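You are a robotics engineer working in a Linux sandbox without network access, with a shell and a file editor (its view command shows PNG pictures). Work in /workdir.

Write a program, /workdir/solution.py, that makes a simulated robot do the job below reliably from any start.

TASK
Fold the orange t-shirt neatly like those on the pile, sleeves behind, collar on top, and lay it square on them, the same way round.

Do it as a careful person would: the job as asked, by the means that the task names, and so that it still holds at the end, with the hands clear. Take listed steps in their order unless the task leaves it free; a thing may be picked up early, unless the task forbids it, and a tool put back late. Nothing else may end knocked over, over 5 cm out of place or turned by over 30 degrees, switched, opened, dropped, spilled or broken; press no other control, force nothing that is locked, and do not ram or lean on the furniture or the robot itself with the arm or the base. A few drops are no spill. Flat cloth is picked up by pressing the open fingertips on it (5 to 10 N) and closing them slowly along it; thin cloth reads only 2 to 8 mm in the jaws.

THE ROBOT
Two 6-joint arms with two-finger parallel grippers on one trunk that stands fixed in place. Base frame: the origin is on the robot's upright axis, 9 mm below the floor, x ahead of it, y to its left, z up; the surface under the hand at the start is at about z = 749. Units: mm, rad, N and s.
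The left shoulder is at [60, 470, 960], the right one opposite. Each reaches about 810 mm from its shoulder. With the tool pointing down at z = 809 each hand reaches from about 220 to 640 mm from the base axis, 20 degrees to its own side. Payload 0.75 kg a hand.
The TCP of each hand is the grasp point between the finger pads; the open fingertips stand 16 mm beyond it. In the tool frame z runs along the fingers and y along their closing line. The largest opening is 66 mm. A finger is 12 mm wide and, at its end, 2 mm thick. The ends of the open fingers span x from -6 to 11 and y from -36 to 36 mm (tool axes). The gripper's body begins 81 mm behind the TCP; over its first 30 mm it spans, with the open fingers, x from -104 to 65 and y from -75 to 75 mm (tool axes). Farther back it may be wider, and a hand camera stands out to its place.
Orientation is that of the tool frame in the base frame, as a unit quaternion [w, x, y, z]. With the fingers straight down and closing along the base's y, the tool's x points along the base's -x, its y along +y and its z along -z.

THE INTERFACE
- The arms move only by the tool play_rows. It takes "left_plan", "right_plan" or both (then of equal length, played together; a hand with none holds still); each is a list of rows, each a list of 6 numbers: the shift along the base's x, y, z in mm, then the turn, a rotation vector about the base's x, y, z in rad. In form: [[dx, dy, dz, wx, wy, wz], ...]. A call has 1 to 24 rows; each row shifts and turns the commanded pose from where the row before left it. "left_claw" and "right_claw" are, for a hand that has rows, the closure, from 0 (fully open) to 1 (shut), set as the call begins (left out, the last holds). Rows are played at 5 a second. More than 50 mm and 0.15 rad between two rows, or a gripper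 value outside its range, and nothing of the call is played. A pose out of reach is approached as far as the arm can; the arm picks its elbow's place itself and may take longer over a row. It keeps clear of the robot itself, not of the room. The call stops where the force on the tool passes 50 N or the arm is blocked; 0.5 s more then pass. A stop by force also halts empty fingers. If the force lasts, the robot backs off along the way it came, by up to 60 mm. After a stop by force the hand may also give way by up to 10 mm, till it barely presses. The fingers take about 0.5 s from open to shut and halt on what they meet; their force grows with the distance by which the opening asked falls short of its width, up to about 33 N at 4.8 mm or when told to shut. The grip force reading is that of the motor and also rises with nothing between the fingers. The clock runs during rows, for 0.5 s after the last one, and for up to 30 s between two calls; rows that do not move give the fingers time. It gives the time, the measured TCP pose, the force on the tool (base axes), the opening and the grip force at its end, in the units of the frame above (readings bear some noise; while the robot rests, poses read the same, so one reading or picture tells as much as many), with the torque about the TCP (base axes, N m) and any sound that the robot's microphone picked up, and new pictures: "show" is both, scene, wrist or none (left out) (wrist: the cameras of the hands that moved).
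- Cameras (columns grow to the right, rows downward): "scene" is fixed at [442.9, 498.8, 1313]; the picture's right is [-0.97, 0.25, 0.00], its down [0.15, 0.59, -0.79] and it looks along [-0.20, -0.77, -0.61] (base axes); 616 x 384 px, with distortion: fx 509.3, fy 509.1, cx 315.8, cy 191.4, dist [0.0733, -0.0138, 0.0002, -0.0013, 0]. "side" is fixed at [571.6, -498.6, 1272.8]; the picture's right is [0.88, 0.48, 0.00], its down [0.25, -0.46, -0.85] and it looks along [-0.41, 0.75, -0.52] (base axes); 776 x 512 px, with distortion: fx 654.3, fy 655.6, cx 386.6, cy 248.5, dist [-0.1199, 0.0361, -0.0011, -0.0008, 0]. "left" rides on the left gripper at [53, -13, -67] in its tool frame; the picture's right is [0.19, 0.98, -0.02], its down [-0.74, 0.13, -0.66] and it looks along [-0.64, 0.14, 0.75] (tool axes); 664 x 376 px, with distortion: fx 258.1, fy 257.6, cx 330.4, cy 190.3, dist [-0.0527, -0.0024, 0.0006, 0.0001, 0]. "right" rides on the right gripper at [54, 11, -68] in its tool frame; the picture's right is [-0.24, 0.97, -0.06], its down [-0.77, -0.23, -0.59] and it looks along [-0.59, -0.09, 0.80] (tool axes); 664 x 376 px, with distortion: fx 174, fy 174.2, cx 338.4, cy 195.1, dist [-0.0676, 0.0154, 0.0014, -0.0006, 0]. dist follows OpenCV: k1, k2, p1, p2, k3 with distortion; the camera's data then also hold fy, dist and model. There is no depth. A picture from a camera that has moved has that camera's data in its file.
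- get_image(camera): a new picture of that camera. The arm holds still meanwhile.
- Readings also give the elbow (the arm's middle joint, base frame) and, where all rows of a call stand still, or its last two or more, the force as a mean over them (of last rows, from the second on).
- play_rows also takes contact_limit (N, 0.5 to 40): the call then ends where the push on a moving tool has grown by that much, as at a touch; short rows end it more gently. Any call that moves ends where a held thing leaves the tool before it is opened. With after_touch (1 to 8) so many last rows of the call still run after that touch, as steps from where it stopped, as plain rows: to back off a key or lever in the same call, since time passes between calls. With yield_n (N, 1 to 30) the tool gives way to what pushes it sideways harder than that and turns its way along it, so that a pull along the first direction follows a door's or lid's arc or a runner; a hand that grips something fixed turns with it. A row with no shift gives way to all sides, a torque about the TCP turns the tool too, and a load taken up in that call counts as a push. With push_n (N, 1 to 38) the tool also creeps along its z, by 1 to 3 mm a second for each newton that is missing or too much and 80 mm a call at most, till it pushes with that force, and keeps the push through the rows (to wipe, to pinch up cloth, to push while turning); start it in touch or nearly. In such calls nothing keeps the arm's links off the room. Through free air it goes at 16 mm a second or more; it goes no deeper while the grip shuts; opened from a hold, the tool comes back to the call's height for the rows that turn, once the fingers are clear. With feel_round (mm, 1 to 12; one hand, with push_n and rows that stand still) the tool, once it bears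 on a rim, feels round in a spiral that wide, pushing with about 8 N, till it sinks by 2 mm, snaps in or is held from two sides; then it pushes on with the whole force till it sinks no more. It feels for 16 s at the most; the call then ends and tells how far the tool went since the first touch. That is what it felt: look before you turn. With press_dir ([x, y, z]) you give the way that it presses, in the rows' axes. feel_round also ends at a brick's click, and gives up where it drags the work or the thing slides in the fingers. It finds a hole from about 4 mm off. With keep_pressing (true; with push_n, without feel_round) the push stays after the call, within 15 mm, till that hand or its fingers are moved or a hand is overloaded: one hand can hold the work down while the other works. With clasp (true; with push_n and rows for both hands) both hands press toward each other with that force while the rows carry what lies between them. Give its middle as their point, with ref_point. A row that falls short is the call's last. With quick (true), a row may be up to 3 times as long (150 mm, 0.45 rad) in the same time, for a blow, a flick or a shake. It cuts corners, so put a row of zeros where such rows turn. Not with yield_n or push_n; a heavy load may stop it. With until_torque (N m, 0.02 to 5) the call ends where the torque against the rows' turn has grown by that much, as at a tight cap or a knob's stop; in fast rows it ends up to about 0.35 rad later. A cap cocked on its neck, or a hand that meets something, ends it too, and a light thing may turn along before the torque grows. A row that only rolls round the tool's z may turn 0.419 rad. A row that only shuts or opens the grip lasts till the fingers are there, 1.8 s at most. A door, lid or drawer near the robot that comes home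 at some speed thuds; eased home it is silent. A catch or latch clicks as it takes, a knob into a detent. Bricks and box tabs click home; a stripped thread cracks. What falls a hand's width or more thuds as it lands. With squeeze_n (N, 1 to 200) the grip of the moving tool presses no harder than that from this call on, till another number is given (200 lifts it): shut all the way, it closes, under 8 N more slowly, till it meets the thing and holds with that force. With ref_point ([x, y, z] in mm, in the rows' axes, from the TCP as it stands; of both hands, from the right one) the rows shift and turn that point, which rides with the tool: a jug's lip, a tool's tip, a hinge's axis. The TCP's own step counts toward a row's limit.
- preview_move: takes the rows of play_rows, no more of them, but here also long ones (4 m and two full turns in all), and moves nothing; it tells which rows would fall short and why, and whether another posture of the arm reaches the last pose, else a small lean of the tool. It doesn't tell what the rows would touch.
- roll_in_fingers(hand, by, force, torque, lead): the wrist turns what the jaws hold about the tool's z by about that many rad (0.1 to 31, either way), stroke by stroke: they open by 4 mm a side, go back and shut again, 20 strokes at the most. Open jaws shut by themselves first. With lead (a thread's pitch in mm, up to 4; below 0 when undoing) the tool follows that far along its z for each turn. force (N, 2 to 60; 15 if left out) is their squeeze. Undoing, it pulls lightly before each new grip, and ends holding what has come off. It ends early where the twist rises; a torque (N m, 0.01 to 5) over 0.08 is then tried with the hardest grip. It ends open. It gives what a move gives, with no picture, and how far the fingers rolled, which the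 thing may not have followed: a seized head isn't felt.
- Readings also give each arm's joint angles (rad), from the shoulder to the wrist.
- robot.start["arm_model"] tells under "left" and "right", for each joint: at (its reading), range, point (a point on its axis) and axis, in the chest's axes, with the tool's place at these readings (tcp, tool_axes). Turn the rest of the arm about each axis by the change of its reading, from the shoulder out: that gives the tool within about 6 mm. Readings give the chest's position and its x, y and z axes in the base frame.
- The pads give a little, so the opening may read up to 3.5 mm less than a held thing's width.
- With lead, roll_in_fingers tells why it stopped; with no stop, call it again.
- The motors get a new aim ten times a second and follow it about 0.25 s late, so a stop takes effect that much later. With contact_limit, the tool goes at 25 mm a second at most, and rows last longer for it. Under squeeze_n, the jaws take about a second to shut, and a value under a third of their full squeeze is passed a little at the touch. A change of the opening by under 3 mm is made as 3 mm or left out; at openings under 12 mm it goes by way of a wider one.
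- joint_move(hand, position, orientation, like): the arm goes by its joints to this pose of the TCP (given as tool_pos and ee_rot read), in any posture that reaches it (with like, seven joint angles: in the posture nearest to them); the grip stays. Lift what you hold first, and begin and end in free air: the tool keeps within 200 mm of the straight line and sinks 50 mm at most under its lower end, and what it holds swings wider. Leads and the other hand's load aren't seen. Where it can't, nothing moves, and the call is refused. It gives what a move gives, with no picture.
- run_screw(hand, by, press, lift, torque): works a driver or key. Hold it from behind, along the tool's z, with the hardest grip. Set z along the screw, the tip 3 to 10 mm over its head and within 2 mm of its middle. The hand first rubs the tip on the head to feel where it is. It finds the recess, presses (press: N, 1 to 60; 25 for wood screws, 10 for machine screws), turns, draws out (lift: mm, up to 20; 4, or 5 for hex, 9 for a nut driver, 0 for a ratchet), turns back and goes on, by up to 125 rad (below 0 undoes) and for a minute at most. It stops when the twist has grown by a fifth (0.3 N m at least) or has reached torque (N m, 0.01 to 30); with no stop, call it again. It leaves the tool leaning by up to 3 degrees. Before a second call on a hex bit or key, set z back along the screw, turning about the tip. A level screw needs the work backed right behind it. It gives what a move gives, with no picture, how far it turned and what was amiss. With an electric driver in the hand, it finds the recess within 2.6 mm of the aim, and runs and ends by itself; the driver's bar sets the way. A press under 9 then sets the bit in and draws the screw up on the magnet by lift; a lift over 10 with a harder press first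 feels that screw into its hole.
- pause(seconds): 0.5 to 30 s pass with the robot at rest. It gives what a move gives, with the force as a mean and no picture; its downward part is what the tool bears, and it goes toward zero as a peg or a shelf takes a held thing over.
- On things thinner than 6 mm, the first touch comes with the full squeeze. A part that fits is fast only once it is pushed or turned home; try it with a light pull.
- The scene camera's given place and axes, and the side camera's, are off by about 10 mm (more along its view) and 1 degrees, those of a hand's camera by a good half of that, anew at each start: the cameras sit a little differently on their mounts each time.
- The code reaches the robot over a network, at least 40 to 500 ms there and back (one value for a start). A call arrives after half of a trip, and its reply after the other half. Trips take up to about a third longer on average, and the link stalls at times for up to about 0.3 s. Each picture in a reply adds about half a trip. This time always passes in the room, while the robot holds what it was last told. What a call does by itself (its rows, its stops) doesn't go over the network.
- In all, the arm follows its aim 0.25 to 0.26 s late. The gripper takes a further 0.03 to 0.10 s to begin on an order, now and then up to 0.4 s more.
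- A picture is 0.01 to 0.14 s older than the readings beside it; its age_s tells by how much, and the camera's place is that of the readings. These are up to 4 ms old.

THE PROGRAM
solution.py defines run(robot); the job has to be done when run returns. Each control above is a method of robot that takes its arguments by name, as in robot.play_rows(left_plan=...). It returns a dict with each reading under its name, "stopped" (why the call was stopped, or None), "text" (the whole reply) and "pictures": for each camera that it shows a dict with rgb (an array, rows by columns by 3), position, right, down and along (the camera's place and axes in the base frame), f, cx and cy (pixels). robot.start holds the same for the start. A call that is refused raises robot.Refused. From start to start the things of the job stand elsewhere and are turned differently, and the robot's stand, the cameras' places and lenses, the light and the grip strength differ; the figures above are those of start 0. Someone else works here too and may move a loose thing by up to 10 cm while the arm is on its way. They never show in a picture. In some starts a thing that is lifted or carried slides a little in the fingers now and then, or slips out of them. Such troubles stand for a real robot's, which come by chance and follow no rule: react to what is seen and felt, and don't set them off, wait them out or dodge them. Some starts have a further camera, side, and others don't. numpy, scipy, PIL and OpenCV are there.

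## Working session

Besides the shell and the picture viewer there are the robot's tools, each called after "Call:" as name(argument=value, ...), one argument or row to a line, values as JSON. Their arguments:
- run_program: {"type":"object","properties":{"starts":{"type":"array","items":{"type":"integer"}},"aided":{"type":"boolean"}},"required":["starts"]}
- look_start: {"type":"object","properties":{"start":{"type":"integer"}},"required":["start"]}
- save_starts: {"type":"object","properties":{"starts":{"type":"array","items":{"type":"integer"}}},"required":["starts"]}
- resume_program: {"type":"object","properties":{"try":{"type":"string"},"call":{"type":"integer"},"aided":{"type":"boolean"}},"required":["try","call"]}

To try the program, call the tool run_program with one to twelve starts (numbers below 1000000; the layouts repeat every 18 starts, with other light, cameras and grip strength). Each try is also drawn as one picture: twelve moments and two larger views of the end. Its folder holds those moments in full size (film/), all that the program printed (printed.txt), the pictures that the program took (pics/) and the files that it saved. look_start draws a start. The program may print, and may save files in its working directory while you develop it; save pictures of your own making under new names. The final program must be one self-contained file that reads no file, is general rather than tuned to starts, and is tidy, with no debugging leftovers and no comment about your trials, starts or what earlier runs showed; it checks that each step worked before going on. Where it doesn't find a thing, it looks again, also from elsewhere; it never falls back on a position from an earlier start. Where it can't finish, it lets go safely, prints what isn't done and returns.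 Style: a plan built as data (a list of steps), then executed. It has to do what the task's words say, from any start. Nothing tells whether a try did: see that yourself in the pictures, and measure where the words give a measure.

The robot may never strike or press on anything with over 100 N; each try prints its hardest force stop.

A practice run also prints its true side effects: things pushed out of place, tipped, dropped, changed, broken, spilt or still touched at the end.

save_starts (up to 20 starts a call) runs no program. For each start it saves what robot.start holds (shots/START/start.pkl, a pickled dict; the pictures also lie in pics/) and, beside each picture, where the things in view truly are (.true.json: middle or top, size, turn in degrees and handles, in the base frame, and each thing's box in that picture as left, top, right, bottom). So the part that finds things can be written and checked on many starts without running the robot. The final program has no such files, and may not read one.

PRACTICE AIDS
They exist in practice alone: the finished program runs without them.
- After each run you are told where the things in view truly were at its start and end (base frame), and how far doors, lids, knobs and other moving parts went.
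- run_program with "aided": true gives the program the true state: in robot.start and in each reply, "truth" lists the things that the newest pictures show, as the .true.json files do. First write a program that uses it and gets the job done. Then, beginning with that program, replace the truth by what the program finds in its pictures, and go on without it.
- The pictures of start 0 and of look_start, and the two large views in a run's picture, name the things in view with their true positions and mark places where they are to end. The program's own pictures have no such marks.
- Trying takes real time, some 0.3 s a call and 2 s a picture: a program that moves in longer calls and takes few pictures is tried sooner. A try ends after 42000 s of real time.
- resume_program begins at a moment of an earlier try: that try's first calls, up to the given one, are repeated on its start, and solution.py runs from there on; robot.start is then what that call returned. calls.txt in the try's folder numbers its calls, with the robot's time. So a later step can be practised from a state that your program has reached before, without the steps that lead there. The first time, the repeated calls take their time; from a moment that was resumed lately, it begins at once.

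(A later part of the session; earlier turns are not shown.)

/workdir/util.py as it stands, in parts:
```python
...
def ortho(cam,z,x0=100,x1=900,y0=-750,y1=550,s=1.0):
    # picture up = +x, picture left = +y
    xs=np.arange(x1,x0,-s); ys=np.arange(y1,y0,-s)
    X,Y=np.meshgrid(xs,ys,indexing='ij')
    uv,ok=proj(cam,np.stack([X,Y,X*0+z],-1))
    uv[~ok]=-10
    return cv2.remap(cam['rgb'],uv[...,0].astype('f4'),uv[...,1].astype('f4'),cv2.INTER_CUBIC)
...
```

View /workdir/v/m.png

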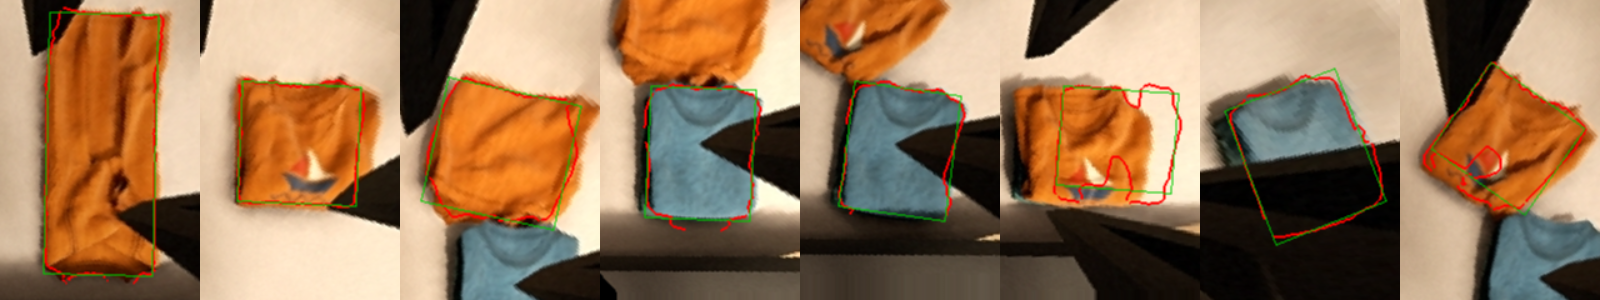

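```bash
cd /workdir && python - <<'E'
from util import *
pics,T,z=pickle.load(open('runs/018_start2/look_near.pkl','rb')); ims=[]
x,y,_=T['folded blue kids t-shirt']['centre']
for c in('left','right','scene'):
    im=ortho(pics[c],z+30,x-130,x+130,y-130,y+130,0.5)[...,::-1].copy(); im=(255*(im/255)**0.7).astype('u1')
    for k in range(-100,101,50): cv2.line(im,(260+2*k,0),(260+2*k,519),(0,255,255)); cv2.line(im,(0,260+2*k),(519,260+2*k),(0,255,255))
    for n,col in(('folded blue kids t-shirt',(0,0,255)),('folded teal kids t-shirt',(255,0,255))):
        for p in T[n]['corners']: cv2.circle(im,(int(260-2*(p[1]-2.8-y)),int(260-2*(p[0]-1.5-x))),3,col,-1)
    ims.append(im)
cv2.imwrite('v/m.png',np.hstack(ims))
E
```

```text
(no output)
```

View /workdir/v/m.png

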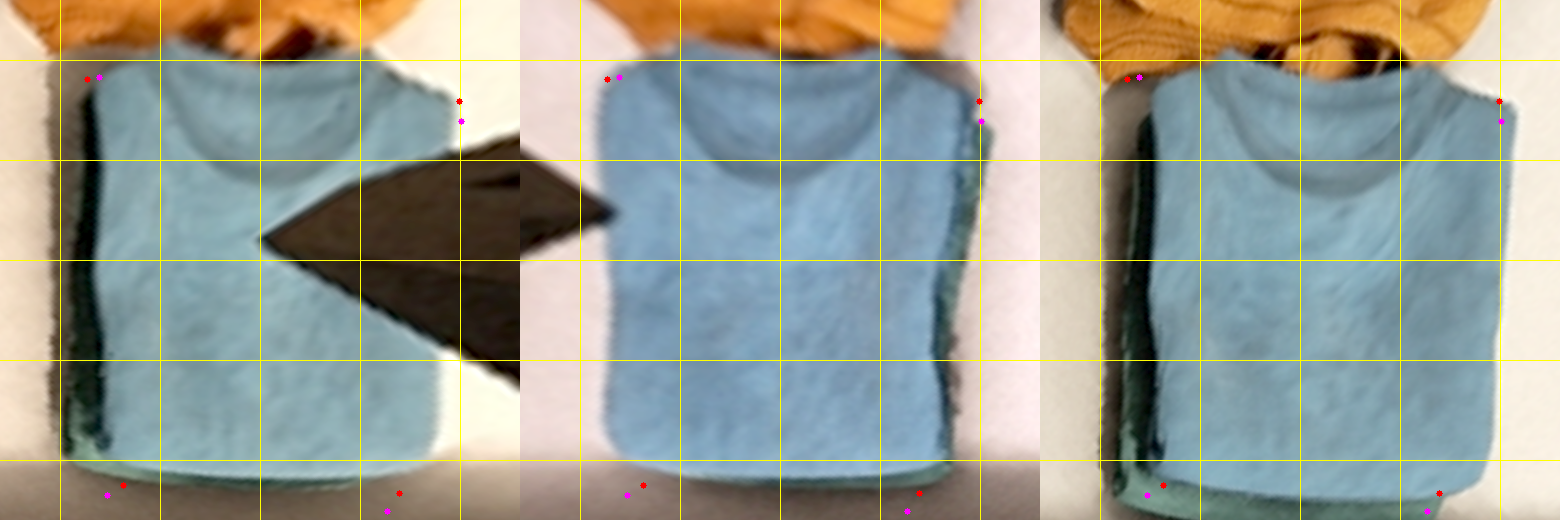

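```bash
cd /workdir && cat src/b2_chart.py && ls src && for u in "[0,1,3,4,8,12,14]" "[0,1,3,4,5,8,12,13,14]" "[0,1,3,4,8,9,10,12,14]" "[0,2,3,4,6,8,10,13]"; do echo $u; python t_cal.py "$u" | cut -c1-95; done
```

```text
# ---------------------------------------------------------------- things on the table

CELL = 2.0                  # mm
GRID = np.stack(np.meshgrid(np.arange(120, 900, CELL), np.arange(-760, 560, CELL), indexing="ij"), -1)

Box = namedtuple("Box", "frame length width")       # the frame lies in its middle


def chart(views, colour, heights):
    """For each cell of GRID: 1 where all views allow the colour at these heights, else 0; NaN if unseen."""
    shares, blurs = [], []
    for view in views:
        kinds = np.where(ndimage.binary_fill_holes(colour(view.rgb)), 2, dark_mask(view.rgb)).astype(np.uint8)
        seen = np.min([view.from_above(kinds, GRID, z, 1) for z in heights], axis=0)
        cloth, known = (cv2.GaussianBlur(cells.astype(float), (0, 0), 1.5) for cells in (seen == 2, seen != 1))
        place = view.camera()[0]
        drop = place[2] - heights[0]
        shares.append(np.where(known > 0.6, cloth / (known + 1e-9), np.nan))
        blurs.append(np.where(known > 0.6, drop + ((GRID - place[:2]) ** 2).sum(2) / drop, np.inf))
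    return np.fmin.reduce(np.where(blurs <= 1.8 * np.min(blurs, axis=0), shares, np.nan))


def patches(shares):
    """The connected parts of a chart that are large enough to be a garment."""
    labels = ndimage.label(ndimage.binary_opening(shares > 0.5, iterations=2))[0]
    large = np.flatnonzero(np.bincount(labels.ravel())[1:] * CELL ** 2 > 100 ** 2) + 1
    return [ndimage.binary_fill_holes(labels == label) for label in large]


def rim(patch, shares):
    """The points of a patch's outline where the table is seen beside it."""
    table = (shares <= 0.5) & ~patch
    return GRID[(patch & ndimage.binary_dilation(table)) | (table & ndimage.binary_dilation(patch))]


def fit_box(patch, edge, toward):
    """The rectangle along a patch's edge points, headed as nearly this way as its sides allow."""
    middle, size, angle = cv2.minAreaRect(GRID[patch].astype(np.float32))
    quarters = round(wrap(toward - angle * DEG) / (np.pi / 2))
    first = np.r_[middle, angle + 90 * quarters, np.roll(size, quarters)]

    def misses(x):
        beyond = np.abs(Frame(x[:2], x[2] * DEG).local(edge)) - x[3:] / 2
        return np.r_[beyond.max(1), 0.1 * (x - first)]

    x = least_squares(misses, first, loss="soft_l1", f_scale=2).x
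    return Box(Frame(x[:2], wrap(x[2] * DEG)), x[3], x[4])


def collar_marks(view, box, z):
    """How much seam shows in the middle of a folded shirt's front end, and of its rear end."""
    u, v = np.meshgrid(np.arange(-80, -10, 1.5) + box.length / 2, np.arange(-60, 61, 1.5), indexing="ij")
    grey = np.log(8 + cv2.GaussianBlur(view.rgb.astype(np.float32).mean(2), (0, 0), 0.7))
    marks = []
    for end in (1, -1):
        top = view.from_above(grey, box.frame.origin + np.stack([end * u, v], -1) @ box.frame.axes, z, 0)
        marks.append(np.abs(ndimage.gaussian_laplace(top, 2.5))[4:-4, 4:-4].mean())
    return marks


a_geom.py
b2_chart.py
b_vision.py
c_motion.py
[0,1,3,4,8,12,14]
start0 1.2s hem [-2.9 -0.4] z 5.0 [1.9 0.9] fit 0.6 1.3 test 1.7 2.6 [array([ -6.3, -10. ,  -6.
start14 1.2s hem [ 1.8 -0.1] z 3.5 [0.8 0.4] fit 0.6 1.8 test 1.9 3.6 [array([-5.7,  4. ,  1.6]
start15 1.3s hem [ 1.2 -2.3] z 0.8 [ 0.2 -0.1] fit 0.5 0.9 test 1.4 2.7 [array([ 0. , -5.8,  1.
start2 1.1s hem [-1.4 -3. ] z 0.7 [1.5 0.7] fit 0.5 1.0 test 1.4 2.3 [array([-3.3, -1.1, -7. ])
start3 1.2s hem [-6.5 -4. ] z -0.3 [1.1 0.6] fit 0.5 1.1 test 1.2 1.9 [array([-2.3,  5.2,  1.4]
start4 1.2s hem [-1.3  2.3] z 4.2 [1.1 0.1] fit 0.6 1.1 test 1.6 3.8 [array([-1.2,  0.9,  3.4])
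start5 1.1s hem [-1.8 -1.7] z 8.9 [1.1 0.2] fit 0.6 1.6 test 1.7 3.3 [array([-7.7,  2.8, -5.6])
start9 1.2s hem [ 0.6 -6.8] z 2.5 [0.6 0.3] fit 0.5 1.2 test 1.5 5.8 [array([-1.3, -4.9, -6.3])
[0,1,3,4,5,8,12,13,14]
start0 1.5s hem [-3.4  0.2] z 1.9 [1.9 1. ] fit 0.6 1.4 test 1.5 2.7 [array([-5.6, -9.7, -2.9])
start14 1.4s hem [ 0.7 -0.4] z 2.4 [0.8 0.3] fit 0.7 1.5 test 1.7 2.4 [array([-5.2,  3.1,  2.2]
start15 1.7s hem [ 1.1 -2.4] z 0.3 [ 0.  -0.4] fit 0.5 0.8 test 1.2 1.8 [array([-1. , -6.7,  1.
start2 1.6s hem [-1.7 -2.1] z -1.8 [1.7 0.7] fit 0.6 1.2 test 1.2 1.6 [array([-2.3, -1.2, -4.6]
start3 1.4s hem [-6.  -3.9] z -0.3 [1.  0.4] fit 0.5 1.0 test 1.1 1.7 [array([-2.2,  5.1,  2.8]
start4 1.5s hem [-2.6  2.3] z 0.7 [1.4 0.3] fit 0.6 1.1 test 1.3 2.2 [array([-0.6,  0. ,  5.9])
start5 1.5s hem [-2.5 -1.6] z 5.5 [1.4 0.4] fit 0.7 1.6 test 1.3 2.9 [array([-7.1,  2.4, -2.6])
start9 1.5s hem [-0.5 -6.9] z -0.3 [0.8 0.6] fit 0.5 1.2 test 1.5 5.5 [array([-0.8, -5.7, -4.5]
[0,1,3,4,8,9,10,12,14]
start0 1.5s hem [-2.1 -0.5] z 5.2 [1.6 0.5] fit 0.7 1.4 test 1.2 2.1 [array([-6.1, -9.8, -5.3])
start14 1.4s hem [2.5 0.2] z 4.7 [ 0.5 -0.2] fit 0.6 1.7 test 1.6 2.5 [array([-5.2,  4.4,  3.2]
start15 1.6s hem [ 1.2 -2.2] z -0.4 [ 0.1 -0.1] fit 0.5 1.0 test 1.3 2.2 [array([-0. , -5.5,  1
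start2 1.4s hem [-1. -3.] z 0.7 [1.3 0.4] fit 0.6 1.1 test 1.3 1.8 [array([-3.2, -0.4, -6.1]), 
start3 1.4s hem [-6.4 -4.3] z 0.6 [0.9 0.3] fit 0.6 0.9 test 1.0 1.6 [array([-2. ,  6.2,  1.2])
start4 1.4s hem [-1.7  2.6] z 3.7 [ 1.1 -0. ] fit 0.6 1.1 test 1.4 3.3 [array([-1.3,  1.3,  3.9
start5 1.5s hem [-0.5 -0.9] z 9.8 [ 0.6 -0.4] fit 0.7 1.7 test 1.7 3.4 [array([-8.4,  3.5, -4.4
start9 1.7s hem [ 0.8 -7.6] z 2.0 [0.2 0.1] fit 0.6 1.2 test 1.2 2.4 [array([-1.9, -5. , -5.3])
[0,2,3,4,6,8,10,13]
start0 1.5s hem [-2.4  0. ] z 1.5 [1.5 0.7] fit 0.6 1.5 test 1.2 1.8 [array([ -6. , -10.2,  -0.
start14 1.3s hem [ 2.2 -0.6] z 2.9 [ 0.2 -0.2] fit 0.7 1.8 test 1.5 3.0 [array([-4.7,  3.1,  4.
start15 1.5s hem [ 1.3 -2.3] z -1.5 [ 0.  -0.2] fit 0.5 0.9 test 1.3 2.4 [array([-0.2, -5.9,  2
start2 1.3s hem [-1.4 -3.4] z -1.1 [1.4 0.4] fit 0.6 1.1 test 1.3 1.7 [array([-2.9, -1.6, -4.8]
start3 1.3s hem [-7.2 -5.1] z 0.1 [0.9 0.1] fit 0.5 1.0 test 1.2 1.9 [array([-2.4,  4.8,  2.5])
start4 1.3s hem [-2.9  2.7] z 0.4 [1.3 0.1] fit 0.6 1.0 test 1.6 2.6 [array([-1. , -0.1,  6.9])
start5 1.3s hem [-1.1 -2.5] z 5.4 [ 0.8 -0.1] fit 0.7 1.7 test 1.3 2.0 [array([-8.7,  2.6, -1. 
start9 1.4s hem [ 0.5 -6.5] z 0.3 [0.5 0.2] fit 0.5 1.0 test 1.4 5.5 [array([-0.1, -4.9, -4. ])
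```

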